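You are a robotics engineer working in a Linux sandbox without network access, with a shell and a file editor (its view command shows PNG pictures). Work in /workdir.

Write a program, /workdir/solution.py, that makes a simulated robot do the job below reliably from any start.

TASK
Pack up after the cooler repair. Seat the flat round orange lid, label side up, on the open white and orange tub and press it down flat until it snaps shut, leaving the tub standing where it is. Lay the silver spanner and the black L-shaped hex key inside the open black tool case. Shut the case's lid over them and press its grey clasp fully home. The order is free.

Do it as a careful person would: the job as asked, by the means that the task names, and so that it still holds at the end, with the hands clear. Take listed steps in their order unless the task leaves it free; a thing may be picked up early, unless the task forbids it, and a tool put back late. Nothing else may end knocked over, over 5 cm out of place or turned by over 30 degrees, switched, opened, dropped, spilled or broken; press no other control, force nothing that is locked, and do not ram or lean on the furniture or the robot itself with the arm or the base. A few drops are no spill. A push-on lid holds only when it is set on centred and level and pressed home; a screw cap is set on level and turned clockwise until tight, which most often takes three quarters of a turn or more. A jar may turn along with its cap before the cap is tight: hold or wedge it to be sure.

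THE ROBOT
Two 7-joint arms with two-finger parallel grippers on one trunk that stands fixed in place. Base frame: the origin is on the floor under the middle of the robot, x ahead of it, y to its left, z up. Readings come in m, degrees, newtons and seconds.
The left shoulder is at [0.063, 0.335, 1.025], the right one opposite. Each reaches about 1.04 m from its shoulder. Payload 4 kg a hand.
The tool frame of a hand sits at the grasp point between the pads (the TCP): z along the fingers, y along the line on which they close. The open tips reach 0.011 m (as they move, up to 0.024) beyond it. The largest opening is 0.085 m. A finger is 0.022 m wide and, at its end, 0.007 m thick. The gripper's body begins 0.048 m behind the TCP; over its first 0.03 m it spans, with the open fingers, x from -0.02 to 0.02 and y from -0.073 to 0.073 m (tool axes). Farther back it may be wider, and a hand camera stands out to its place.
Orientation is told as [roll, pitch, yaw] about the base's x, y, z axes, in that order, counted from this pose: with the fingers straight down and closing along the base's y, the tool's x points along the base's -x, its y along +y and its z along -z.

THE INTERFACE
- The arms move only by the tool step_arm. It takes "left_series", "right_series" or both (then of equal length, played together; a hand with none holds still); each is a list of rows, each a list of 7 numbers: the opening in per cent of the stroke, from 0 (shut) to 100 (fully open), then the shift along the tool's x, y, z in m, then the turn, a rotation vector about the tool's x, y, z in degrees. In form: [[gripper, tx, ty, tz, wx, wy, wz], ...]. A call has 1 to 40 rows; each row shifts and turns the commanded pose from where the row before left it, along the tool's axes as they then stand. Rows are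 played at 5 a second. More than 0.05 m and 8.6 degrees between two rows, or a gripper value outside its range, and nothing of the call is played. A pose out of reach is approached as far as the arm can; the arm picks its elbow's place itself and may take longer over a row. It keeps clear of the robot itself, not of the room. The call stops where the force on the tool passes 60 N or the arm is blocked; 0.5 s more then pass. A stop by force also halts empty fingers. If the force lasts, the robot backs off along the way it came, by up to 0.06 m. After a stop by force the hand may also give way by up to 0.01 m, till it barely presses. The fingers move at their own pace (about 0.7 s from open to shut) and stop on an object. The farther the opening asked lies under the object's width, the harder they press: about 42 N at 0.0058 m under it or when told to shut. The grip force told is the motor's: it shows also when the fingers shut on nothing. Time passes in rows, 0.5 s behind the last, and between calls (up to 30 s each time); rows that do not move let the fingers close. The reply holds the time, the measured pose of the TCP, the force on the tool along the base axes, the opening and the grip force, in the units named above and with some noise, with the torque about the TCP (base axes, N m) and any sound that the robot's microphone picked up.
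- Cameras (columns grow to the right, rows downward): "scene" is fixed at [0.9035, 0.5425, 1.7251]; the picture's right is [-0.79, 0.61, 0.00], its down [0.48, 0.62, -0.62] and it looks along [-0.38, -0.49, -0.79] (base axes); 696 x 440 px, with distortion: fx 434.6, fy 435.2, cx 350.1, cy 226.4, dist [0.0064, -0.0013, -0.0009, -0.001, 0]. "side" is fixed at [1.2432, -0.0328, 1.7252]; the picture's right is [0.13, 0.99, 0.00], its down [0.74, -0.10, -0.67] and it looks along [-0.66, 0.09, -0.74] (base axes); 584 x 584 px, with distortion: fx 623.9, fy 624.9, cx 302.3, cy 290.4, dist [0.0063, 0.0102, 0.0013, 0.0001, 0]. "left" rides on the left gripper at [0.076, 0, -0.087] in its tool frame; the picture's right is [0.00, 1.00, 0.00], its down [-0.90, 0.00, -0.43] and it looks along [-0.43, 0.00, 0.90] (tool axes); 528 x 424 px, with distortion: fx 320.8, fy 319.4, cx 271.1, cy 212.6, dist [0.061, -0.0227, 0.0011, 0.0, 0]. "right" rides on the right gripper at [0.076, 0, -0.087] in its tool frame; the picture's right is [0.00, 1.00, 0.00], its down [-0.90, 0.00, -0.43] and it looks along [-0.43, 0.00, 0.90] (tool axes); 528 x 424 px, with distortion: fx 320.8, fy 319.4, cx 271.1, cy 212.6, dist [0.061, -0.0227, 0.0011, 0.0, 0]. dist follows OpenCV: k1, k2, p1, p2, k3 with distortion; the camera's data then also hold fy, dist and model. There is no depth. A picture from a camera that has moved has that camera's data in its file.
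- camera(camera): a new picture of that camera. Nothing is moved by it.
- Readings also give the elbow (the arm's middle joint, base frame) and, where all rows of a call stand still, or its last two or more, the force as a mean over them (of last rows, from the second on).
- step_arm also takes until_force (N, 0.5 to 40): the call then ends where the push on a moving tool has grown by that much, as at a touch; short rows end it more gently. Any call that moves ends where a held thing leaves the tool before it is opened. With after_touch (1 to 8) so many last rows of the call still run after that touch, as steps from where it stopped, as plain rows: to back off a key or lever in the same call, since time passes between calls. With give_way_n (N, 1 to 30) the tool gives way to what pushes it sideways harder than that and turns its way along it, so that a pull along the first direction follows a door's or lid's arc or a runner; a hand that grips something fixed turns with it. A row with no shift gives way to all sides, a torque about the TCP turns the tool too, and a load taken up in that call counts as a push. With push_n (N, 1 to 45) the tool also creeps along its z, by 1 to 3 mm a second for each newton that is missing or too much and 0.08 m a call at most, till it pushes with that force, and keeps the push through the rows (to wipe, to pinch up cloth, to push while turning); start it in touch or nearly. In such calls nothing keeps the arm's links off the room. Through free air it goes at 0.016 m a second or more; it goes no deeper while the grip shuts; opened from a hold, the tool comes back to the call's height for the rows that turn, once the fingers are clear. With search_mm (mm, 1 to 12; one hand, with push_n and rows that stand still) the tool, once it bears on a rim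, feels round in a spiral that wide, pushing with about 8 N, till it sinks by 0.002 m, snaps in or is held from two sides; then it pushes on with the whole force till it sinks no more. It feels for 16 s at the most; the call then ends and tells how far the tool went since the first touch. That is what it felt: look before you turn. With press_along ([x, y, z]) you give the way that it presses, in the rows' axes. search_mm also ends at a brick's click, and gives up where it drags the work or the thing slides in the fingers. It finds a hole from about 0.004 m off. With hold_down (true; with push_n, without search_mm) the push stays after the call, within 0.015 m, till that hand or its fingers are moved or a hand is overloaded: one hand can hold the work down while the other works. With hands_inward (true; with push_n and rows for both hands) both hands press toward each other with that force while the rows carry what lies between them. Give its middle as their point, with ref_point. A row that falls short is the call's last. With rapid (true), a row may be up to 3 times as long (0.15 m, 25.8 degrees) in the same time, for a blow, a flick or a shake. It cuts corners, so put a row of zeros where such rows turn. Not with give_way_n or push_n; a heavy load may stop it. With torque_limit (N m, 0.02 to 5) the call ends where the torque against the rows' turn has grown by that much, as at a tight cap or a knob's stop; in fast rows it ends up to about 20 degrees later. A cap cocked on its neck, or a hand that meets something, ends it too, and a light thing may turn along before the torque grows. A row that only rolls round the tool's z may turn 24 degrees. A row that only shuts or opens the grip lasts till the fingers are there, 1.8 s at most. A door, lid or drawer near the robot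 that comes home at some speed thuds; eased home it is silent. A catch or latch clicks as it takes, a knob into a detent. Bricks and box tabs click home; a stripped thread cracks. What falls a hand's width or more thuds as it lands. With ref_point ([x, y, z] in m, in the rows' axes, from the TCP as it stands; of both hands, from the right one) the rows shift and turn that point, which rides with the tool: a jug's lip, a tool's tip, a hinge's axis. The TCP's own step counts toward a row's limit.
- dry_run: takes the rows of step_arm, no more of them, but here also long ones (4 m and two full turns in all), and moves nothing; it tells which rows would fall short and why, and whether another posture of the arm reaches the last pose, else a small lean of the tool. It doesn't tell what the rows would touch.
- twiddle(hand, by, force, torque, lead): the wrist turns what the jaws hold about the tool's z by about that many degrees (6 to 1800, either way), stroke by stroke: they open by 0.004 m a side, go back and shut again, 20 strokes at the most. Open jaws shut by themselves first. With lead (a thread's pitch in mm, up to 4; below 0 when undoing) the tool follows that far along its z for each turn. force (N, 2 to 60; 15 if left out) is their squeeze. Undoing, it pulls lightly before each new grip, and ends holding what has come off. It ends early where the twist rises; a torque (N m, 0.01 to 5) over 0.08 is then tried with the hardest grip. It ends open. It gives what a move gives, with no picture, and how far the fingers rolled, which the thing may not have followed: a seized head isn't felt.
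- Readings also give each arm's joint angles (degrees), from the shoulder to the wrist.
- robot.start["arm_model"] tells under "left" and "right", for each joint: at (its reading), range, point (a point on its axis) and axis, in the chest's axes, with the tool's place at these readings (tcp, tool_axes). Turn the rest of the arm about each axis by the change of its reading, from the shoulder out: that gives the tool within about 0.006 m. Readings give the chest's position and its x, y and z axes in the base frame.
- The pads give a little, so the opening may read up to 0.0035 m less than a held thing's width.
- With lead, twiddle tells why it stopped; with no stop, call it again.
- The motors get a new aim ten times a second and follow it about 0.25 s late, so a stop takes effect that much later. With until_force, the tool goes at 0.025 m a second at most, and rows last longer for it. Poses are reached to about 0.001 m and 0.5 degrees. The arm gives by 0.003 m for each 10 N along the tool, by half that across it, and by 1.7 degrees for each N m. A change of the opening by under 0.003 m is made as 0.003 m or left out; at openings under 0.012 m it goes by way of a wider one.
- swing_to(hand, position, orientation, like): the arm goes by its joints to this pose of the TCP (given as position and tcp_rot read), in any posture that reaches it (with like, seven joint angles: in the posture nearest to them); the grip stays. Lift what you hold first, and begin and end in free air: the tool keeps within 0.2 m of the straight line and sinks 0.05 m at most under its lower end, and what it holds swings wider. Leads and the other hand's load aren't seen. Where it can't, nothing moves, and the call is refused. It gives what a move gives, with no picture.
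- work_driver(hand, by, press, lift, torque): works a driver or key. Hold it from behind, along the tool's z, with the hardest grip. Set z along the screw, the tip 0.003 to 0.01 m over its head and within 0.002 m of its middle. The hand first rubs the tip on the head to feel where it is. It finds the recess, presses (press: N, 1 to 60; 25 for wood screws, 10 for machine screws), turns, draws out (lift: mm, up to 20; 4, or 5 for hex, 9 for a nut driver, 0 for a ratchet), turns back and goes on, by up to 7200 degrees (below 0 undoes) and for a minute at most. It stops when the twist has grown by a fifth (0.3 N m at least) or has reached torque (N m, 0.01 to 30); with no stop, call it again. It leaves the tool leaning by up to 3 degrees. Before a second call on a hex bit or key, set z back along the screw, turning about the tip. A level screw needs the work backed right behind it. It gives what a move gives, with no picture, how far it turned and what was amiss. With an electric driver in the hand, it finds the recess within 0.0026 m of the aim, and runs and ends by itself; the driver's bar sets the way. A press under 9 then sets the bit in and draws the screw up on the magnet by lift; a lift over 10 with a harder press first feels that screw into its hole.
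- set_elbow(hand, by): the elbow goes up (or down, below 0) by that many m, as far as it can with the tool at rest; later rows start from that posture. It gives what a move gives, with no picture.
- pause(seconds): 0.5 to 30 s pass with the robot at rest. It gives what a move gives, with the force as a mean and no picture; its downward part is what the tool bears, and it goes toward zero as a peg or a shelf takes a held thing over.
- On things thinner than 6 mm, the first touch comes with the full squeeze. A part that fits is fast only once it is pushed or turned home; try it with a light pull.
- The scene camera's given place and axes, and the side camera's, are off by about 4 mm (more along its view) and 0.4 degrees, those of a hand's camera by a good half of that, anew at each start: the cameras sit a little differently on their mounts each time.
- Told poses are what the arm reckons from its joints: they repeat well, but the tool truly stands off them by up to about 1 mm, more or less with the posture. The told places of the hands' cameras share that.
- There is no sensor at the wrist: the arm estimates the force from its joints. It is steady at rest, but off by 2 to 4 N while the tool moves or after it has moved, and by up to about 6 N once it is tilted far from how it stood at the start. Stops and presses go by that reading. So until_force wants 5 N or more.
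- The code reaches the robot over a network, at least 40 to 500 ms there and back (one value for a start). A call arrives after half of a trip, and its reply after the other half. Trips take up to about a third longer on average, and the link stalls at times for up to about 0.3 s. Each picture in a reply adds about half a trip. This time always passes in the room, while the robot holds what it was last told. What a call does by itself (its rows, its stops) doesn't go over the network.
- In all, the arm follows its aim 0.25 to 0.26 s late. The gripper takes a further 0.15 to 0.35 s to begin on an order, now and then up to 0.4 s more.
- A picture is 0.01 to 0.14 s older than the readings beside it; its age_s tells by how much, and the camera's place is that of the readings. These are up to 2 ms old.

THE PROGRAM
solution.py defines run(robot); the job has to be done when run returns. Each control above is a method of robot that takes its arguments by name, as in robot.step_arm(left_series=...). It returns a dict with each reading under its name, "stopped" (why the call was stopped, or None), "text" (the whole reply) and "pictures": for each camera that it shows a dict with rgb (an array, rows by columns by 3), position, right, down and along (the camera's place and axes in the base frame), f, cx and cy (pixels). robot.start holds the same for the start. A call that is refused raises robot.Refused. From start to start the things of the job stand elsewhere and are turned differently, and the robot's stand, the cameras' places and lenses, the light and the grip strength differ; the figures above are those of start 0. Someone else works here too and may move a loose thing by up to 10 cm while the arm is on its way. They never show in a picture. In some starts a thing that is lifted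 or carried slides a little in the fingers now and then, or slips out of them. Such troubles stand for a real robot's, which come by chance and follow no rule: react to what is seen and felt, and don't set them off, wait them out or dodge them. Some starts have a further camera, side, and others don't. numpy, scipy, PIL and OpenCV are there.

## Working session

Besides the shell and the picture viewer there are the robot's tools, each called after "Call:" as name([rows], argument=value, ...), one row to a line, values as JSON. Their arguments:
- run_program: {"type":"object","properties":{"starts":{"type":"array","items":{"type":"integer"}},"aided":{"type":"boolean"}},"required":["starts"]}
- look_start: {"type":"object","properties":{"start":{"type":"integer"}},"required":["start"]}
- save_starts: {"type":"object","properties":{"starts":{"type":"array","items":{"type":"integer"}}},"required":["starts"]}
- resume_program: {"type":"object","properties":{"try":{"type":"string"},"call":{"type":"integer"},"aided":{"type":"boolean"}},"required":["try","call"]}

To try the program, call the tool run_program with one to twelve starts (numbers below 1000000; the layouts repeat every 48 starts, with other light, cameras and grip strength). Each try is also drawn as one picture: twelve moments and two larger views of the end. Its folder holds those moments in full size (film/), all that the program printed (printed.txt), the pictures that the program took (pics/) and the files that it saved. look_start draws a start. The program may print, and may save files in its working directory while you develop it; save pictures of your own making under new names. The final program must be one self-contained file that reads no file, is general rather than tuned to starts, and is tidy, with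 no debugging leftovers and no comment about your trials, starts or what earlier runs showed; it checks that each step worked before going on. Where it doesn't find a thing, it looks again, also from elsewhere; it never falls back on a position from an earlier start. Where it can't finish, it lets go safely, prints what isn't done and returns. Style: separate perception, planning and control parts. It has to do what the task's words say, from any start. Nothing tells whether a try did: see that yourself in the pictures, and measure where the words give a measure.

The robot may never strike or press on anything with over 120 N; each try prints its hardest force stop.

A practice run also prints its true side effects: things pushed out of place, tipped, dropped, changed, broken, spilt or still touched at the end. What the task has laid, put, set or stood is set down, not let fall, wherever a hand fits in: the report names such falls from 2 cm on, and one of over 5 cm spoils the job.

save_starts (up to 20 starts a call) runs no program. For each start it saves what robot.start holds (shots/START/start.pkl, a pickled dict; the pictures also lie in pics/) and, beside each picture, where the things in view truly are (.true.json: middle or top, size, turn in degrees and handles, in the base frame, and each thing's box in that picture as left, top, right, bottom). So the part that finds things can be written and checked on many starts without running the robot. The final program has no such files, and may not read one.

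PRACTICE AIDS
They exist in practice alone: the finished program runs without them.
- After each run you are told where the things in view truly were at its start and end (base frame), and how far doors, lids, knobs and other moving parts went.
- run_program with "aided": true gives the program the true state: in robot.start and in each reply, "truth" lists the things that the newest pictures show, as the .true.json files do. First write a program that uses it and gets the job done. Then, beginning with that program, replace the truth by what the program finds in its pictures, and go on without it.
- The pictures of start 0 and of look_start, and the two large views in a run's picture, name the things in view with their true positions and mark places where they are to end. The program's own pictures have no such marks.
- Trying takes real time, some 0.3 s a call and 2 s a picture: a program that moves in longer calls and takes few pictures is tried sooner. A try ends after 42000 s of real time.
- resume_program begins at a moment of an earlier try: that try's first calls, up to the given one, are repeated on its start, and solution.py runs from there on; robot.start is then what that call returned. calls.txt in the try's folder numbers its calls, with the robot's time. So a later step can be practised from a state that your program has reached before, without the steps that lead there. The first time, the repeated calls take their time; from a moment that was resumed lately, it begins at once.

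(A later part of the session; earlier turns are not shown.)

```bash
cd /workdir && ls && wc -l src/* && cat mk.sh && cat src/p0*.py src/p1*.py
```

```text
dev
last.sh
mk.sh
mont.py
pics
runs
shots
solution.py
src
start0
summ.py
tmp
   132 src/p0_head.py
   251 src/p1_things.py
   585 src/p2_perception.py
   860 src/p3_planning.py
   749 src/p4_control.py
    47 src/p5_job.py
  2624 total
#!/bin/bash
cd /workdir; cat src/p*.py "$@" > solution.py; python3 -m pyflakes solution.py 2>/dev/null | head; python3 -c "import ast;ast.parse(open('solution.py').read())"
"""Pack up after the cooler repair.

The spanner and the hex key are laid in the tool case, the case is eased shut and
its clasp pressed home, and the orange lid is seated on the tub and snapped on.

Parts: geometry, the things' shapes, perception, planning, control, the job.
Lengths are in metres in the base frame, angles in degrees unless they are joints'.
"""
import contextlib
import copy
import heapq
import itertools
import re
from collections import defaultdict, namedtuple

import cv2
import numpy as np
from scipy import ndimage
from scipy.spatial.distance import cdist
from scipy.spatial.transform import Rotation

# ================================================================ geometry

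UP = np.array([0.0, 0.0, 1.0])
FINGERS_DOWN = np.diag([-1.0, 1.0, -1.0])
HANDS = ("left", "right")

Pose = namedtuple("Pose", "p R")    # place, and axes as columns


def other_hand(hand):
    return "right" if hand == "left" else "left"


def unit(v):
    return np.asarray(v, float) / np.linalg.norm(v)


def cos(angle):
    return np.cos(np.radians(angle))


def sin(angle):
    return np.sin(np.radians(angle))


def heading(yaw):
    """The level direction at this yaw."""
    return np.stack([cos(yaw), sin(yaw), np.zeros_like(yaw, float)], -1)


def yaw_of(v):
    return np.degrees(np.arctan2(v[1], v[0]))


def wrapped(angle, period=360):
    return (angle + period / 2) % period - period / 2


def turn(axis, angle):
    return Rotation.from_rotvec(np.radians(angle) * unit(axis)).as_matrix()


def yawed(yaw):
    c, s = cos(yaw), sin(yaw)
    return np.array([[c, -s, 0.0], [s, c, 0.0], [0.0, 0.0, 1.0]])


def turn_between(R, Q):
    """The rotation vector, in R's own axes, that takes R to Q."""
    return Rotation.from_matrix(R.T @ Q).as_rotvec(degrees=True)


def tool_axes(z, x):
    """Axes with the fingers along z and the camera's side as near to x as can be."""
    z = unit(z)
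    x = unit(x - z * (x @ z))
    return np.column_stack([x, np.cross(z, x), z])


def leaning(lean, yaw):
    """The fingers' direction, tipped from straight down toward this yaw."""
    return sin(lean) * heading(yaw) - cos(lean) * UP


def shifted(pose, by):
    return Pose(pose.p + by, pose.R)


def level_gap(a, b):
    return float(np.hypot(a[0] - b[0], a[1] - b[1]))


def between(a, b, step, step_turn):
    """Poses along the straight way from a to b, without a itself."""
    spin = turn_between(a.R, b.R)
    n = int(max(np.linalg.norm(b.p - a.p) / step, np.linalg.norm(spin) / step_turn)) + 1
    parts = np.arange(1, n + 1) / n
    turns = Rotation.from_rotvec(np.outer(parts, spin), degrees=True).as_matrix()
    return [Pose(a.p + t * (b.p - a.p), a.R @ Q) for t, Q in zip(parts, turns)]


def traced(poses, step=0.03, step_turn=12):
    """The way through these poses in small steps."""
    return poses[:1] + [x for a, b in zip(poses, poses[1:]) for x in between(a, b, step, step_turn)]


class Block:
    """A box, whose upright edges may be rounded out by a radius: with no width, a cylinder."""

    def __init__(self, centre, half, axes=np.eye(3), radius=0.0, margin=0.005):
        self.centre, self.half, self.axes = np.asarray(centre, float), np.asarray(half, float), axes
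        self.radius, self.margin = radius, margin

    @classmethod
    def spanning(cls, origin, axes, low, high, **more):
        low, high = np.array(low), np.array(high)
        return cls(origin + axes @ (low + high) / 2, (high - low) / 2, axes, **more)

    def distance(self, points):
        out = np.abs((points - self.centre) @ self.axes) - self.half
        side = np.hypot(np.maximum(out[..., 0], 0), np.maximum(out[..., 1], 0)) - self.radius
        return np.hypot(np.maximum(side, 0), np.maximum(out[..., 2], 0))

    def corners(self, grow=0.0):
        signs = np.array(list(itertools.product((-1, 1), repeat=3)))
        points = signs * (self.half + grow)
        if self.radius:
            points = (points[:, None] + self.radius * heading(np.arange(0, 360, 30))).reshape(-1, 3)
        return self.centre + points @ self.axes.T


# ================================================================ the things' shapes

BENCH = 0.880               # height of the bench top
LID_RADIUS = 0.059
LID_HEIGHT = 0.0095
LID_SKIRT = 0.007           # how deep the lid is hollow from below
LABEL_RADIUS = 0.0415
TUB_RADIUS = 0.055
TUB_HEIGHT = 0.089
LID_ON_TUB = 0.094          # height of the lid's top while it lies loose on the tub


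def on_bench(x, y, height=0.0):
    return np.array([x, y, BENCH + height])


def upright_cylinder(foot, radius, height, margin=0.005):
    return Block(foot + UP * height / 2, (0, 0, height / 2), radius=radius, margin=margin)


def tub_block(rim):
    return upright_cylinder(on_bench(*rim[:2]), TUB_RADIUS, TUB_HEIGHT)


def lid_block(top):
    return upright_cylinder(top - UP * LID_HEIGHT, LID_RADIUS, LID_HEIGHT, margin=0.002)


class Placed:
    """Something that stands on the bench, with its own level axes."""

    def __init__(self, x, y, yaw):
        self.origin, self.yaw, self.axes = on_bench(x, y), yaw, yawed(yaw)

    def at(self, *local):
        return self.origin + np.array(local, float).squeeze() @ self.axes.T

    def box(self, low, high, **more):
        return Block.spanning(self.origin, self.axes, low, high, **more)

    def moved_from(self, before):
        """How far it has moved, with a turn counted at a tenth of a metre from its middle."""
        return level_gap(self.origin, before.origin) + 0.1 * np.radians(abs(wrapped(self.yaw - before.yaw)))


class Bench(Placed):
    """The bench, from its front left corner; its x leads inward from the front edge."""

    def depth(self, points):
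        return (points - self.origin) @ self.axes[:, 0]

    def holds(self, points):
        local = (points - self.origin) @ self.axes
        return (local[..., 0] > 0) & (local[..., 1] < 0)

    def blocks(self):
        return {"bench": self.box((0, -2.2, -0.3), (1.2, 0, 0), margin=0.002),
                "chair": self.box((0.15, 0.02, -0.5), (1.2, 0.6, 0.12), margin=0.01)}


class Cooler(Placed):
    HALF = np.array([0.162, 0.275])
    RED_HEIGHT, HEIGHT = 0.19, 0.315

    def red_part(self):
        return self.box((*-self.HALF, 0), (*self.HALF, self.RED_HEIGHT))

    def blocks(self):
        wide, long = self.HALF
        return {"cooler": self.box((-wide, -long, 0), (wide, long, self.HEIGHT), margin=0.018),
                "cooler handles": self.box((-0.085, -long - 0.035, 0), (0.085, long + 0.035, 0.1), margin=0.01),
                "cooler latch": self.box((-wide - 0.025, -0.06, 0), (wide + 0.025, 0.06, 0.08), margin=0.01)}


class Case(Placed):
    """The tool case, from the middle of its floor; its x leads from the hinge to the clasp."""
    HALF = np.array([0.098, 0.129])
    INNER = np.array([0.09, 0.12])
    FLOOR, WALL, TOP = 0.004, 0.026, 0.035
    HINGE = np.array([-0.101, 0.0, 0.028])
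    CLASP = np.array([0.1035, 0.0, 0.012])
    FLAP_LENGTH, FLAP_WIDTH = 0.030, 0.028
    LID_LENGTH = 0.2
    STAYS_OPEN = (90, 105)      # the lid stands by itself between these angles
    LIDS = ("case lid", "case lid laid back")   # names of the blocks for those two places of the lid

    def __init__(self, x, y, yaw, opening, opening_in_doubt=False):
        super().__init__(x, y, yaw)
        self.opening, self.opening_in_doubt = opening, opening_in_doubt

    def put(self, x, y, yaw):
        return Case(x, y, yaw, self.opening, self.opening_in_doubt)

    def lid_axes(self, opening):
        c, s = cos(opening), sin(opening)
        return self.axes @ np.array([[c, 0, -s], [0, 1, 0], [s, 0, c]])

    def tray(self):
        return self.box((*-self.HALF, 0), (*self.HALF, self.WALL), margin=0.002)

    def lid(self, opening=None):
        axes = self.lid_axes(self.opening if opening is None else opening)
        return Block.spanning(self.at(self.HINGE), axes, (0.002, -self.HALF[1], -0.002),
                              (self.LID_LENGTH, self.HALF[1], 0.007), margin=0.004)

    def lids(self):
        """The lid, in all the places where it may be."""
        return [self.lid(opening) for opening in (self.STAYS_OPEN if self.opening_in_doubt else [self.opening])]

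    def shell(self):
        return [self.tray(), self.lid()]

    def outlined(self):
        """The blocks whose edges show against the bench, each with the spacing of the points to look at."""
        body = self.box((*-self.HALF, 0.004), (*self.HALF, (self.WALL if self.opening else self.TOP) - 0.001))
        flap = self.box((self.HALF[0], -self.FLAP_WIDTH / 2, 0.012), (0.133, self.FLAP_WIDTH / 2, 0.019))
        return [(body, 0.014), (flap, 0.004)]

    def floor(self):
        return self.box((*-self.INNER, self.FLOOR), (*self.INNER, self.FLOOR))

    def flap(self):
        """The clasp, as it sticks out when it is open."""
        half = self.FLAP_WIDTH / 2
        return self.box((self.HALF[0], -half, 0.006), (self.CLASP[0] + self.FLAP_LENGTH, half, 0.016), margin=0.002)

    def handle(self):
        return self.box((-0.055, -self.HALF[1] - 0.037, 0), (0.055, -self.HALF[1], 0.02), margin=0.002)

    def blocks(self):
        lids = dict(zip(self.LIDS, self.lids()))
        return {"case": self.tray(), "case handle": self.handle(), "clasp": self.flap(), **lids}

    def room_inside(self, points):
        """How far these points lie inside the walls, at the least."""
        return (self.INNER - np.abs((points - self.origin) @ self.axes)[..., :2]).min((-1, -2))

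    def is_over_wall(self, points, slack=0.0):
        local = np.abs((points - self.origin) @ self.axes)[..., :2]
        return (local < self.HALF + slack).all(-1) & (local > self.INNER - slack).any(-1)

    def bears(self, tool):
        """Whether a wall may be under some part of the tool."""
        return self.is_over_wall(tool.outline(), 0.002).any()

    def level_at(self, point):
        """The height of what is under the point: the case's floor, or the bench."""
        return self.FLOOR if self.room_inside(point[None]) > -0.004 else 0.0

    def walls(self):
        (x, y), (far_x, far_y) = self.INNER, self.HALF
        spans = (((x, -far_y), (far_x, far_y)), ((-far_x, -far_y), (-x, far_y)),
                 ((-far_x, y), (far_x, far_y)), ((-far_x, -far_y), (far_x, -y)))
        return [self.box((*low, 0), (*high, self.WALL)) for low, high in spans]


ON_BENCH, IN_CASE, ACROSS_WALL = 0.0, Case.FLOOR, 0.017    # the levels at which a tool's middle may lie


class Tool(Placed):
    """A flat tool, from the place where it is best gripped; its x runs along the shaft."""

    def __init__(self, kind, x, y, yaw, mirrored=False, level=ON_BENCH):
        super().__init__(x, y, yaw)
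        self.kind, self.mirrored = kind, mirrored
        self.level = level      # of what it lies on, or its lower end

    def outline(self):
        """Points along the tool's middle line."""
        return self.at(self.kind.spine * (1, -1 if self.mirrored else 1, 0))

    def block(self):
        spine = self.kind.spine * (1, -1 if self.mirrored else 1, 0)
        rim = (self.kind.grip_width / 2, self.kind.grip_width, 0)
        return self.box(spine.min(0) - rim, spine.max(0) + rim + (self.level + self.kind.thickness) * UP)

    def near_ends(self):
        """Points on its top, a finger's half width short of each end."""
        points = np.array([(*place, 0) - 0.013 * heading(yaw) for place, yaw in self.kind.ends])
        return self.at(points * (1, -1 if self.mirrored else 1, 0)) + (self.level + self.kind.thickness) * UP

    def put(self, origin, spin):
        return Tool(self.kind, *origin[:2], self.yaw + spin, self.mirrored, self.level)

    def riding(self, before, after):
        """Where it lies once the thing that it lies in has moved."""
        return self.put(after.at((self.origin - before.origin) @ before.axes), after.yaw - before.yaw)


class ToolKind:
    """A tool's shape: straight bars (from, to, width), and free ends (place, direction)."""

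    def __init__(self, name, bars, ends, grip_width, thickness):
        self.name, self.grip_width, self.thickness = name, grip_width, thickness
        self.bars, self.ends = bars, ends
        self.spine = np.vstack([np.linspace((*a, 0), (*b, 0), 13) for a, b, _ in bars])


SPANNER = ToolKind("spanner", [((-0.072, 0), (0.072, 0), 0.012)],
                   [((-0.074, 0), 180), ((0.074, 0), 0)], grip_width=0.011, thickness=0.007)
HEX_KEY = ToolKind("hex key", [((-0.054, 0), (0.036, 0), 0.005), ((0.038, 0.006), (0.038, 0.031), 0.005)],
                   [((-0.055, 0), 180), ((0.038, 0.033), 90)], grip_width=0.005, thickness=0.005)
TOOLS = (SPANNER, HEX_KEY)


class Scene:
    """What is known of the bench and the things on it. Of lid and tub: the middle of the top.

    tools holds those that lie on the bench, stowed those that lie in the case, by their kind.
    """

    def __init__(self):
        self.bench = self.cooler = self.case = self.tub = self.lid = None
        self.tools, self.stowed, self.clutter = {}, {}, []
        self.last_held = {}         # for each kind of tool, the place under the hand that had it last
        self.swept = []             # tools, as they lay when a finger went along the top of the case's wall
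        self.case_in_sight = self.lid_upturned = False
        self.case_home = None       # where the case is to be left
        self.case_handled = False   # whether the robot has touched it since it was last seen

    def lid_is_on_tub(self):
        return self.lid is not None and self.lid[2] > BENCH + TUB_HEIGHT

    def may_lean(self, tool):
        """Whether the tool may lean on the case's wall; one that a sweep has left alone does not."""
        return self.case.bears(tool) and all(level_gap(tool.origin, old.origin) > 0.008 for old in self.swept)

    def move_case(self, case):
        if self.case is None:
            self.case_home = case.origin
        elif not self.case_handled and level_gap(case.origin, self.case.origin) > 0.02:
            self.case_home = self.case_home + case.origin - self.case.origin    # someone else wants it there
        self.stowed = {kind: tool.riding(self.case, case) for kind, tool in self.stowed.items()}
        self.case, self.case_handled = case, False

    def blocks(self):
        blocks = {f"clutter {i}": block for i, block in enumerate(self.clutter)}
        for thing in (self.bench, self.cooler, self.case):
            blocks.update(thing.blocks() if thing else {})
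        if self.tub is not None:
            blocks["tub"] = tub_block(self.tub)
        if self.lid is not None:
            blocks["lid"] = lid_block(self.lid)
        return blocks

    def standing(self, but=()):
        """The things on the bench, which hide it from a camera."""
        return [block for name, block in self.blocks().items()
                if not name.startswith(("bench", "chair", "clutter", *but))]
```

```bash
cd /workdir && cat src/p2*.py | head -420
```

```text
# ================================================================ perception

class View:
    """One picture with its camera, and the colour measures that the finders work on.

    The measures are relative to the bench's wood in the same picture, which takes out
    the exposure. Pixels that the robot itself covers are NaN.
    """
    THIN = 3    # masks and silhouettes are worked out on every third pixel

    def __init__(self, picture, robot_balls=np.zeros((0, 4)), shift=np.zeros(3)):
        axes = np.column_stack([picture["right"], picture["down"], picture["along"]])
        self.axes = Rotation.from_matrix(axes).as_matrix()
        self.eye = picture["position"] + self.axes @ shift
        self.K = np.array([[picture["f"], 0, picture["cx"]],
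                           [0, picture.get("fy", picture["f"]), picture["cy"]], [0, 0, 1.0]])
        self.dist = np.array(picture.get("dist", [0] * 5), float)
        rgb = cv2.GaussianBlur(np.asarray(picture["rgb"], np.float32), (0, 0), 0.7)
        self.shape = rgb.shape[:2]
        rows, columns = np.mgrid[:self.shape[0]:self.THIN, :self.shape[1]:self.THIN]
        self.rays = self.rays_through(np.stack([columns, rows], -1))
        rgb[self.full_size(self.covered_by(robot_balls))] = np.nan
        r, g, b = np.moveaxis(rgb, -1, 0)
        wood = (r - b > 0.3 * r + 8) & (r < 2.1 * g)
        tint = (r - b) / (r + b + 10)
        wood_warm, wood_tint, wood_red = 80.0, 0.5, 150.0
        if wood.mean() > 0.02:
            wood_warm, wood_tint, wood_red = (np.percentile(image[wood], 60) for image in (r - b, tint, r))
        self.warm = (r - b) / wood_warm     # near 0 on black, grey and white, glare or not
        self.tint = tint / wood_tint        # likewise, but near 1 on the wood even in deep shadow
        self.bright = r / wood_red
        self.pale = b / wood_red
        self.crimson = (r - 2 * g) / wood_red

    def rays_through(self, pixels):
        flat = cv2.undistortPoints(pixels.reshape(-1, 1, 2).astype(float), self.K, self.dist)[:, 0]
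        rays = np.column_stack([flat, np.ones(len(flat))]) @ self.axes.T
        return (rays / np.linalg.norm(rays, axis=1, keepdims=True)).reshape(*pixels.shape[:-1], 3)

    def covered_by(self, balls):
        to = balls[:, :3] - self.eye
        far = np.linalg.norm(to, axis=1)
        radius = balls[:, 3] + 0.004
        seen = (to @ self.axes[:, 2] > radius) & (far > 1.5 * radius)
        to, far, radius = to[seen], far[seen], radius[seen]
        return (self.rays @ to.T > np.sqrt(far ** 2 - radius ** 2)).any(-1)

    def thinned(self, image):
        return image[::self.THIN, ::self.THIN]

    def full_size(self, mask):
        return np.kron(mask, np.ones((self.THIN, self.THIN), bool))[:self.shape[0], :self.shape[1]]

    def pixels(self, points):
        local = (points - self.eye) @ self.axes
        depth = np.maximum(local[..., 2], 0.01)
        x, y = local[..., 0] / depth, local[..., 1] / depth
        r2 = np.minimum(x * x + y * y, 2.0)
        k1, k2, p1, p2, k3 = self.dist
        gain = 1 + r2 * (k1 + r2 * (k2 + r2 * k3))
        u = x * gain + 2 * p1 * x * y + p2 * (r2 + 2 * x * x)
        v = y * gain + p1 * (r2 + 2 * y * y) + 2 * p2 * x * y
        return np.stack([self.K[0, 0] * u + self.K[0, 2], self.K[1, 1] * v + self.K[1, 2]], -1)

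    def sample(self, image, points):
        """The image's values where these points show."""
        uv = self.pixels(points)
        return ndimage.map_coordinates(image, [uv[..., 1], uv[..., 0]], order=1, cval=np.nan)

    def pixel_size(self, point):
        return np.linalg.norm(point - self.eye) / self.K[0, 0]

    def ground(self, height=0.0):
        """Where the thinned pixels' rays meet the level at this height over the bench."""
        far = (BENCH + height - self.eye[2]) / np.minimum(self.rays[..., 2], -0.05)
        return self.eye + far[..., None] * self.rays

    def silhouette(self, blocks, grow=0.0):
        """The thinned pixels that these blocks cover."""
        mask = np.zeros(self.rays.shape[:2], np.uint8)
        for block in blocks:
            uv = np.clip(self.pixels(block.corners(grow)) / self.THIN, -2000, 2000)
            cv2.fillConvexPoly(mask, cv2.convexHull(np.round(uv * 8).astype(np.int32)), 1, shift=3)
        return mask.view(bool)

    def without(self, image, blocks, grow=0.004):
        """The image with these blocks blanked out."""
        return np.where(self.full_size(self.silhouette(blocks, grow)), np.nan, image)


def climb(score, start, steps, halvings=3):
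    """The parameters near start at which score is highest, and that score."""
    best, value = np.array(start, float), score(np.array(start, float))
    single = [sign * step for step in np.diag(steps) if step.any() for sign in (1, -1)]
    double = [a + b for a, b in itertools.combinations(single, 2) if (a + b).any()]
    for scale in 0.5 ** np.arange(halvings + 1):
        for _ in range(15):
            before = value
            for moves in (single, double):
                for move in moves if value <= before else ():
                    tried = score(best + scale * move)
                    if tried > value:
                        best, value = best + scale * move, tried
            if value <= before:
                break
    return best, value


def agreement(contrast, full):
    """From -1 to 1, how well a contrast bears a shape out; 0 where nothing is seen."""
    return np.tanh(np.nan_to_num(contrast) / full)


def work_area(height, step, around=None, reach=0.16):
    """A level grid of points over the part of the bench that the arms reach, or round a place."""
    low, high = ((0.2, -0.9), (1.06, 0.72)) if around is None else (around[:2] - reach, around[:2] + reach)
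    x, y = np.meshgrid(np.arange(low[0], high[0], step), np.arange(low[1], high[1], step), indexing="ij")
    return np.stack([x, y, np.full_like(x, BENCH + height)], -1)


def peaks(scores, count, apart):
    """Indices of the highest local maxima of a map."""
    tops = np.argwhere(scores == ndimage.maximum_filter(scores, apart))
    return [tuple(i) for i in tops[np.argsort(-scores[tuple(tops.T)])[:count]]]


# ---------------------------------------------------------------- the hands' cameras

CAMERA_PLACE = np.array([0.076, 0.0, -0.086])   # as told, in the tool's axes
CAMERA_AXES = turn((0, 1, 0), -25.5) @ yawed(90)

Mount = namedtuple("Mount", "shift quality")    # how far a camera sits off its told place, in its own axes

# Edges of an open finger that show against the scene: from, to, outward direction, number of points.
FINGER_EDGES = (((0.01, 0.043, 0.011), (0.01, 0.047, 0.011), (0.7, 0, 0.7), 5),
                ((0.007, 0.0425, 0.011), (-0.007, 0.0425, 0.011), (0, -0.7, 0.7), 8),
                ((-0.01, 0.0425, 0.008), (-0.01, 0.0425, -0.017), (-0.7, -0.7, 0), 10))


def find_mount(picture):
    """Where a hand's camera truly sits, from where the hand's own open fingers show in its picture."""
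    view = View(picture)
    light = np.log(view.bright + 0.1)
    points = np.vstack([np.linspace(a, b, count) for a, b, _, count in FINGER_EDGES])
    outward = np.vstack([[out] * count for _, _, out, count in FINGER_EDGES])
    points, outward = (np.vstack([x, x * (1, -1, 1)]) @ CAMERA_AXES for x in (points - CAMERA_PLACE, outward))
    mount = Mount(np.zeros(3), 0.0)
    for gap in (0.003, 0.0015, 0.0007):
        def score(shift):
            probes = np.stack([points - gap * outward, points + gap * outward]) - shift
            finger, behind = view.sample(light, view.eye + probes @ view.axes.T)
            return agreement(behind - finger, 0.7).mean()

        mount = Mount(*climb(score, mount.shift, [gap] * 3, 2))
    return mount


# ---------------------------------------------------------------- bench and cooler

def find_border(views, origin, inward, span, offsets, tilts):
    """The straight border of the wood: its offset from origin along inward, its tilt, its quality."""
    along = np.arange(*span, 0.01)[:, None]

    def score(offset, tilt):
        normal = yawed(tilt) @ inward
        line = origin + offset * inward + along * np.cross(UP, normal)
        total = 0.0
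        for view in views:
            gap = 2 * view.pixel_size(origin + offset * inward) * normal
            wood, floor, far = view.sample(view.warm, np.stack([line + gap, line - gap, line - 8 * gap]))
            total += np.sum(agreement(wood - np.fmax(floor, far), 0.3))
        return total / len(along)

    start = max(itertools.product(offsets, tilts), key=lambda x: score(*x))
    (offset, tilt), quality = climb(lambda x: score(*x), start, (0.002, 0.5))
    return offset, tilt, quality


def find_bench(views):
    x, yaw, quality = find_border(views, on_bench(0, 0), heading(0), (-0.6, 0.6),
                                  np.arange(0.15, 0.7, 0.004), range(-6, 7, 2))
    if quality < 0.25:
        return None
    front = Placed(x, 0, yaw)
    end, _, quality = find_border(views, front.origin, -front.axes[:, 1], (0.02, 0.5),
                                  np.arange(-0.9, -0.3, 0.004), [0])
    return Bench(*front.at(0, -end if quality > 0.25 else 0.9, 0)[:2], yaw)


def find_bench_edge(view, bench, near):
    """The bench, with its front edge measured anew beside a place."""
    inward = bench.axes[:, 0]
    foot = on_bench(*(near - bench.depth(near) * inward)[:2])
    offset, _, quality = find_border([view], foot, inward, (-0.15, 0.15), np.arange(-0.016, 0.017, 0.001), [0])
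    return Bench(*bench.at(offset, 0, 0)[:2], bench.yaw) if quality > 0.2 else bench


def fit_silhouette(views, evidence, shape, starts, steps):
    """The parameters for which shape's blocks cover the most evidence in all views."""
    def score(x):
        blocks = shape(x)
        return sum(weights[view.silhouette(blocks)].sum() for view, weights in zip(views, evidence))

    likely = sorted(starts, key=score, reverse=True)[:6]
    return max((climb(score, x, steps) for x in likely), key=lambda fit: fit[1])[0]


def find_cooler(views, bench):
    evidence, red_points = [], []
    for view in views:
        coloured = np.clip(2 * view.thinned(view.warm) - 0.6, 0, 1)
        weights = np.nan_to_num(coloured * np.clip(view.thinned(view.crimson) / 0.12, -1, 1))
        weights *= bench.holds(view.ground())
        evidence.append(weights)
        red_points.append(view.ground(0.05)[weights > 0.6])
    red_points = np.vstack(red_points)
    if len(red_points) < 100:
        return None
    x, y, _ = np.median(red_points, axis=0)
    starts = itertools.product(x + np.arange(-0.06, 0.25, 0.06), y + np.arange(-0.24, 0.25, 0.06),
                               range(-90, 90, 15))
    return Cooler(*fit_silhouette(views, evidence, lambda p: [Cooler(*p).red_part()], starts, (0.03, 0.03, 6)))


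# ---------------------------------------------------------------- tool case

def case_evidence(view, bench):
    """For each thinned pixel: 1 if it is black as the case is, -1 if it is wood."""
    black = np.clip(np.minimum(0.42 - view.thinned(view.warm), 0.7 - view.thinned(view.tint)) / 0.15, -1, 1)
    too_pale = np.clip((view.thinned(view.pale) - 0.75) / 0.1, 0, 1)
    black = np.where(black > 0, black * (1 - too_pale) * bench.holds(view.ground()), black)
    return np.nan_to_num(black)


def block_outline(view, block, spacing):
    """Points on those edges of a block that bound it in the picture, and the outward direction at each."""
    points, outward = [np.zeros((0, 3))], [np.zeros((0, 3))]
    eye = (view.eye - block.centre) @ block.axes
    for along in range(3):
        i, j = (along + 1) % 3, (along + 2) % 3
        length = block.half[along] - spacing
        for a, b in itertools.product((1, -1), repeat=2):
            if length > 0 and (a * eye[i] > block.half[i]) != (b * eye[j] > block.half[j]):
                off = a * block.half[i] * block.axes[:, i] + b * block.half[j] * block.axes[:, j]
                spots = np.linspace(-length, length, int(2 * length / spacing) + 1)
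                normal = unit(np.cross(block.axes[:, along], view.eye - block.centre - off))
                points.append(block.centre + off + np.outer(spots, block.axes[:, along]))
                outward.append(np.tile(normal * np.sign(normal @ off), (len(spots), 1)))
    return np.vstack(points), np.vstack(outward)


def outline_agreement(view, tint, block, spacing, gap):
    """How well the picture shows something grey inside the block's outline, and wood outside."""
    points, outward = block_outline(view, block, spacing)
    inside, outside = view.sample(tint, np.stack([points - gap * outward, points + gap * outward]))
    return agreement(outside - inside, 0.5).sum()


def fit_case_outline(views, case):
    """The case moved a little, so that its edges meet those in the pictures; and how well they do."""
    tints = [view.without(view.tint, case.lids() if case.opening else [], 0.006) for view in views]
    pose = (*case.origin[:2], case.yaw)
    for gap in (0.008, 0.004, 0.002):
        def score(p):
            moved = case.put(*p)
            met = sum(outline_agreement(view, tint, block, spacing, max(gap, 1.5 * view.pixel_size(case.origin)))
                      for view, tint in zip(views, tints) for block, spacing in moved.outlined())
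            return met - (moved.moved_from(case) / 0.01) ** 2

        pose, quality = climb(score, pose, (gap, gap, 300 * gap), 2)
    return case.put(*pose), quality


def find_case(views, bench, others, last=None, lid_known=False):
    """The case and how its lid stands. It is sought near its last place, if there is one."""
    evidence = []
    for view in views:
        weights = case_evidence(view, bench)
        evidence.append(np.where(view.silhouette(others), np.minimum(weights, 0), weights))
    if last is None:
        dark = np.vstack([view.ground(0.03)[ndimage.binary_erosion(weights > 0.5, iterations=4)]
                          for view, weights in zip(views, evidence)])
        if len(dark) < 50:
            return None
        centre, yaws = np.median(dark, axis=0), range(0, 360, 20)
    else:
        centre, yaws = last.origin, last.yaw + np.array([-25, 0, 25])

    def covered(case):
        return np.concatenate([weights[view.silhouette(case.shell())] for view, weights in zip(views, evidence)])

    def fit(opening, free):
        def case_at(p):
            return Case(*p[:3], np.clip(p[3], *Case.STAYS_OPEN) if free else opening)

        shifts = np.arange(-0.1, 0.11, 0.05)
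        starts = itertools.product(centre[0] + shifts, centre[1] + shifts, yaws, [opening])
        return case_at(fit_silhouette(views, evidence, lambda p: case_at(p).shell(), starts, (0.02, 0.02, 8, 6 * free)))

    if lid_known:
        rough = fit(last.opening, False)
        case, quality = fit_case_outline(views, last.put(*rough.origin[:2], rough.yaw))
        unmoved, unmoved_quality = fit_case_outline(views, last)
        if unmoved_quality > 0.7 * quality and covered(unmoved).sum() > 0.85 * covered(case).sum():
            case = unmoved
    else:
        favour_shut = 1.08 if last is not None and last.opening == 0 else 0.8   # a lid seen edge-on hardly shows
        case = max(fit(97, True), fit(0, False),
                   key=lambda found: covered(found).sum() * (1 if found.opening else favour_shut))
        case, _ = fit_case_outline(views, case)
        if case.opening:
            upright, laid_back = (covered(Case(*case.origin[:2], case.yaw, end)).sum() for end in Case.STAYS_OPEN)
            case.opening_in_doubt = covered(case).sum() - min(upright, laid_back) < 70
    black = covered(case)
    return case if black.sum() > max(250, (0.6 if lid_known else 0.8) * np.abs(black).sum()) else None


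# ---------------------------------------------------------------- round things

RING = heading(np.arange(0, 360, 10))


def disc_agreement(view, image, radius, centres):
    """How well the image shows a disc of this radius, lighter than what is round it, at these centres."""
    gap = 1.5 * view.pixel_size(centres.reshape(-1, 3).mean(0))
    radii = np.array([radius - gap, radius + gap]).reshape(2, *[1] * (centres.ndim + 1))
    inside, outside = view.sample(image, centres[..., None, :] + RING * radii)
    return agreement(inside - outside, 0.5).mean(-1)


def label_agreement(view, centres):
    """How well the picture shows the lid's white label, with orange round it, at these centres."""
    return disc_agreement(view, view.pale - 0.5 * view.warm, LABEL_RADIUS, centres)


def rim_agreement(view, centres):
    """How well the picture shows the tub's white rim, against the wood or against the paste."""
    gap = 1.3 * view.pixel_size(centres.reshape(-1, 3).mean(0))
    radii = np.array([TUB_RADIUS - gap, TUB_RADIUS + gap, TUB_RADIUS - 0.002 + gap, TUB_RADIUS - 0.002 - gap])
    rim, wood, wall, paste = view.sample(view.pale, centres[..., None, :] + RING * radii.reshape(
        4, *[1] * (centres.ndim + 1)))
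    facing = RING @ unit(view.eye - centres.reshape(-1, 3).mean(0)) > 0.25
    return agreement(np.where(facing, wall - paste, rim - wood), 0.25).mean(-1)


def find_circle(view, image, agree, radius, height, accept, around=None):
    """The best place at this height for a round thing that accept bears out, and its quality."""
    step = 0.004
    grid = work_area(height, step, around, reach=0.1)
    edges = np.nan_to_num(np.hypot(*np.gradient(view.sample(image, grid))))
    ring = cv2.circle(np.zeros((35, 35), np.float32), (17, 17), int(round(radius / step)), 1)
    votes = cv2.filter2D(np.minimum(edges, 0.1).astype(np.float32), -1, ring)
    found = [(on_bench(0, 0, height), 0.0)]
    for centre in itertools.islice(filter(accept, (grid[index] for index in peaks(votes, 80, 5))), 6):
        place, quality = climb(lambda p: agree(view, on_bench(*p, height)), centre[:2], (0.003, 0.003), 4)
        if accept(on_bench(*place, height)):
            found.append((on_bench(*place, height), quality))
    return max(found, key=lambda sighting: sighting[1])


def disc_mean(view, image, centre, radii):
    values = view.sample(image, centre + RING * np.reshape(radii, (-1, 1, 1)))
    return np.nanmean(values) if np.isfinite(values).mean() > 0.4 else np.nan


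def has_room(scene, centre):
    """Whether a tub or lid can stand here; the cooler has round stickers."""
    return scene.cooler is None or scene.cooler.red_part().distance(centre) > 0.045


def best_sighting(sightings, least):
    thing, quality = max(sightings, key=lambda sighting: sighting[1])
    return thing if quality > least else None


def find_lid(views, scene, heights=(LID_HEIGHT, LID_ON_TUB), around=None):
    """The middle of the orange lid's top, at that of these heights over the bench which fits its size."""
    def sighting(view, height):
        def accept(centre):
            return (has_room(scene, centre)
                    and disc_mean(view, view.pale, centre, [0.02, 0.03]) > 0.85
                    and disc_mean(view, view.tint, centre, [0.02, 0.03]) < 0.37
                    and disc_mean(view, view.warm, centre, [0.047, 0.052]) > 0.65
                    and disc_mean(view, view.bright, centre, [0.047, 0.052]) > 1.05)

        return find_circle(view, view.pale, label_agreement, LABEL_RADIUS, height, accept, around)

    least = 0.62 if around is None else 0.45
    return best_sighting(itertools.starmap(sighting, itertools.product(views, heights)), least)


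def find_upturned_lid(views, scene, around=None):
    """The same for a lid that lies on the bench with its label down: an orange disc, brighter than the wood."""
    def sighting(view):
        image = view.without(1.2 * view.bright + 0.6 * view.warm, scene.standing(but=("lid",)))

        def accept(centre):
            return (disc_mean(view, view.tint, centre, [0.02, 0.03]) > 0.3
                    and disc_mean(view, view.bright, centre, [0.02, 0.035, 0.05]) > 1.1)

        return find_circle(view, image, lambda _, centres: disc_agreement(view, image, LID_RADIUS, centres),
                           LID_RADIUS, LID_HEIGHT, accept, around)

    return best_sighting(map(sighting, views), 0.55)


def find_lying_lid(view, scene):
    """The lid, near where it was last seen on the bench."""
    if scene.lid_upturned:
        return find_upturned_lid([view], scene, scene.lid)
    return find_lid([view], scene, [LID_HEIGHT], scene.lid)


def find_tub(views, scene):
    """The middle of the open tub's rim."""
    def sighting(view):
        def accept(centre):
            return (has_room(scene, centre)
                    and disc_mean(view, view.warm, centre, [0.015, 0.025, 0.035]) > 0.5
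                    and disc_mean(view, view.bright, centre, [0.015, 0.03, 0.045]) > 0.95)
```

```bash
cd /workdir && sed -n 420,600p src/p2*.py
```

```text
                    and disc_mean(view, view.bright, centre, [0.015, 0.03, 0.045]) > 0.95)

        return find_circle(view, view.pale, rim_agreement, TUB_RADIUS, TUB_HEIGHT, accept)

    return best_sighting(map(sighting, views), 0.45)


def looks_unchanged(before, after, thing, hiding):
    """Whether two pictures from one place show the same where a thing stood and is not hidden."""
    change = after.thinned(after.tint - before.tint)[after.silhouette([thing]) & ~after.silhouette(hiding, 0.002)]
    change = np.abs(change[np.isfinite(change)])
    return len(change) < 10 or np.mean(change > 0.45) < 0.25


def has_left(before, after, blocks):
    """Whether, of two pictures from one place, the later one shows wood where a black thing stood."""
    change = after.thinned(after.tint - before.tint)[after.silhouette(blocks) & (before.thinned(before.tint) < 0.5)]
    return np.sum(change > 0.45) > 10 + 0.03 * len(change)


def find_clutter(views, bench, known):
    """Other grey things that stand on the bench, as low cylinders."""
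    step, height = 0.005, 0.03
    grid = work_area(height, step)
    warmth = np.array([view.sample(view.without(view.warm, known, 0.015), grid) for view in views])
    grey = (np.nan_to_num(warmth).max(0) < 0.42) & np.isfinite(warmth).any(0) & bench.holds(grid - (0.03, -0.03, 0))
    labels, count = ndimage.label(ndimage.binary_opening(grey, np.ones((9, 9))))
    blocks = []
    for index in range(1, count + 1):
        (x, y), radius = cv2.minEnclosingCircle(grid[labels == index][:, :2].astype(np.float32))
        blocks.append(upright_cylinder(on_bench(x, y), radius + step, 0.05))
    return blocks


# ---------------------------------------------------------------- tools

def tool_probes(kind):
    """Triples of points (on the tool, and off it on two sides) in its own axes, with their weights."""
    triples, weights = [], []
    for a, b, width in kind.bars:
        a, b = np.array([*a, 0]), np.array([*b, 0])
        across = (width / 2 + 0.0045) * np.cross(UP, unit(b - a))
        if kind is SPANNER:
            a, b = 0.72 * a, 0.72 * b
        spots = np.linspace(a, b, int(np.linalg.norm(b - a) / 0.007) + 2)
        triples += [(p, p + across, p - across) for p in spots]
        weights += [np.sqrt(np.linalg.norm(b - a)) / len(spots)] * len(spots)
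    for place, yaw in kind.ends:
        end, out = np.array([*place, 0]), heading(yaw)
        depths = (0.019, 0.023) if kind is SPANNER else (0.003, 0.008)
        for inside, outside in zip(depths, (0.004, 0.012)):
            triples.append((end - inside * out, end + outside * out, end + outside * out))
            weights.append(0.035)
    return np.array(triples), np.array(weights) / sum(weights)


def contrast_on_bench(view, kind, scene):
    """An image of the open bench in which this kind of tool is darker than the wood."""
    warm = np.log(np.maximum(view.warm, 0) + 0.3)
    image = warm - 0.7 * np.log(view.pale + 0.1) if kind is SPANNER else warm + np.log(view.bright + 0.1)
    return np.where(view.full_size(scene.bench.holds(view.ground())), view.without(image, scene.standing()), np.nan)


def contrast_in_case(view, kind, scene):
    """The same for the floor of the case."""
    image = view.without(np.log(view.bright + 0.05) * (-1.0 if kind is SPANNER else 2.0), scene.case.lids())
    image[~view.full_size(view.silhouette([scene.case.floor()]))] = np.nan
    if kind is HEX_KEY and np.isfinite(image).any():    # or the floor beside the spanner would pass for dark
        image = np.minimum(image, np.nanmedian(image) + 0.15)
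    return image


def contrast_across_wall(view, kind, scene):
    """The same for both. Silver shows against the walls too."""
    if kind is SPANNER:
        return view.without(-1.3 * np.log(view.pale + 0.1), scene.standing(but=("case",)) + scene.case.lids())
    return np.fmax(contrast_on_bench(view, kind, scene), contrast_in_case(view, kind, scene))


CONTRASTS = {ON_BENCH: contrast_on_bench, IN_CASE: contrast_in_case, ACROSS_WALL: contrast_across_wall}


def has_tool_colour(view, kind, points):
    """Whether a bar on the wood is silver, or black, as this kind of tool is; points are its probes."""
    def ratio(image):
        values = view.sample(image, points) + 0.03
        ratios = values[:, 0] / np.maximum(values[:, 1:].mean(1), 0.01)
        return np.nanmedian(ratios) if np.isfinite(ratios).any() else np.nan

    if kind is SPANNER:
        return ratio(view.pale) > 1.3 and ratio(view.tint) < 0.58
    return ratio(view.pale) < 1.35 and ratio(view.bright) < 0.8


def tool_sighting(view, kind, scene, around, level):
    """The best place for the tool at one of the three levels, and its quality."""
    step, height = 0.002, level + kind.thickness / 2
    triples, weights = tool_probes(kind)
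    if level == ACROSS_WALL:    # the key's short leg may hang down out of sight
        weights = weights * np.where(triples[:, 0, 1] > 0, 0.2, 1)
        weights /= weights.sum()
    grid = work_area(height, step, around)
    sides = (1,) if kind is SPANNER else (1, -1)
    clear = 0.5 if level == ACROSS_WALL else 0.25   # the contrast that counts as clear

    def quality(values, full):
        return agreement(np.minimum(values[..., 1], values[..., 2]) - values[..., 0], full) @ weights

    image = CONTRASTS[level](view, kind, scene)
    top = view.sample(image, grid)
    if np.isnan(top).all():
        return None, 0.0
    filled = np.nan_to_num(top, nan=np.nanmedian(top))
    groove = ndimage.grey_closing(filled, size=11) - filled
    groove[np.isnan(top) | (filled > ndimage.minimum_filter(filled, 3) + 0.1)] = 0
    if level == ACROSS_WALL:    # its middle may be over the wall, where nothing shows
        groove = ndimage.maximum_filter(groove, 3) + scene.case.is_over_wall(grid, 0.008)
        groove[~scene.case.is_over_wall(grid, 0.07)] = 0
    most = 6000 if level == ACROSS_WALL else 1500
    spots = np.argwhere(groove > max(0.15, np.partition(groove.ravel(), -most)[-most]))
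    if not len(spots):
        return None, 0.0
    rough = []
    for side, yaw in itertools.product(sides, range(0, 360 if len(sides) > 1 else 180, 4)):
        offsets = np.round((triples * (1, side, 0)) @ yawed(yaw).T / step).astype(int)
        rows = np.clip(spots[:, 0, None, None] + offsets[..., 0], 0, top.shape[0] - 1)
        columns = np.clip(spots[:, 1, None, None] + offsets[..., 1], 0, top.shape[1] - 1)
        scores = quality(top[rows, columns], clear)
        rough.append((scores.max(), side, yaw, tuple(spots[scores.argmax()])))
    fits = [(None, 0.0)]
    for _, side, yaw, spot in sorted(rough, reverse=True)[:4]:
        def probes(p):
            return on_bench(p[0], p[1], height) + (triples * (1, side, 0)) @ yawed(p[2]).T

        start = (*grid[spot][:2], yaw)
        pose, _ = climb(lambda p: quality(view.sample(image, probes(p)), 1.0), start, (0.002, 0.002, 2))
        if level != ON_BENCH or has_tool_colour(view, kind, probes(pose)):
            under = scene.case.level_at(on_bench(*pose[:2])) if level == ACROSS_WALL else level
            fits.append((Tool(kind, *pose, side < 0, under), quality(view.sample(image, probes(pose)), clear)))
    return max(fits, key=lambda fit: fit[1])


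def find_tool(views, kind, scene, around=None, level=ON_BENCH):
    """The tool, where most of it is in sight."""
    sightings = [tool_sighting(view, kind, scene, around, level) for view in views]
    return best_sighting(sightings, 0.45 if level == ACROSS_WALL else 0.7)


def find_tool_again(view, tool, scene):
    """The tool near where it was last seen, if it has hardly moved."""
    leans = scene.may_lean(tool)
    found = find_tool([view], tool.kind, scene, tool.origin, ACROSS_WALL if leans else tool.level)
    if found is None:
        return None
    yaw = tool.yaw + wrapped(found.yaw - tool.yaw, 180 if tool.kind is SPANNER else 360)
    found = Tool(tool.kind, *found.origin[:2], yaw, found.mirrored, tool.level)
    return found if found.moved_from(tool) < (0.035 if leans else 0.02) else None


def find_stray_tool(view, kind, scene, around):
    """The tool near a place, or in the case, or leaning on the case's wall."""
    case = scene.case
    flat = find_tool([view], kind, scene, around) or find_tool([view], kind, scene, case.origin, IN_CASE)
    if flat and not case.bears(flat):
        return flat
    return find_tool([view], kind, scene, around if flat is None else flat.origin, ACROSS_WALL) or flat
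```

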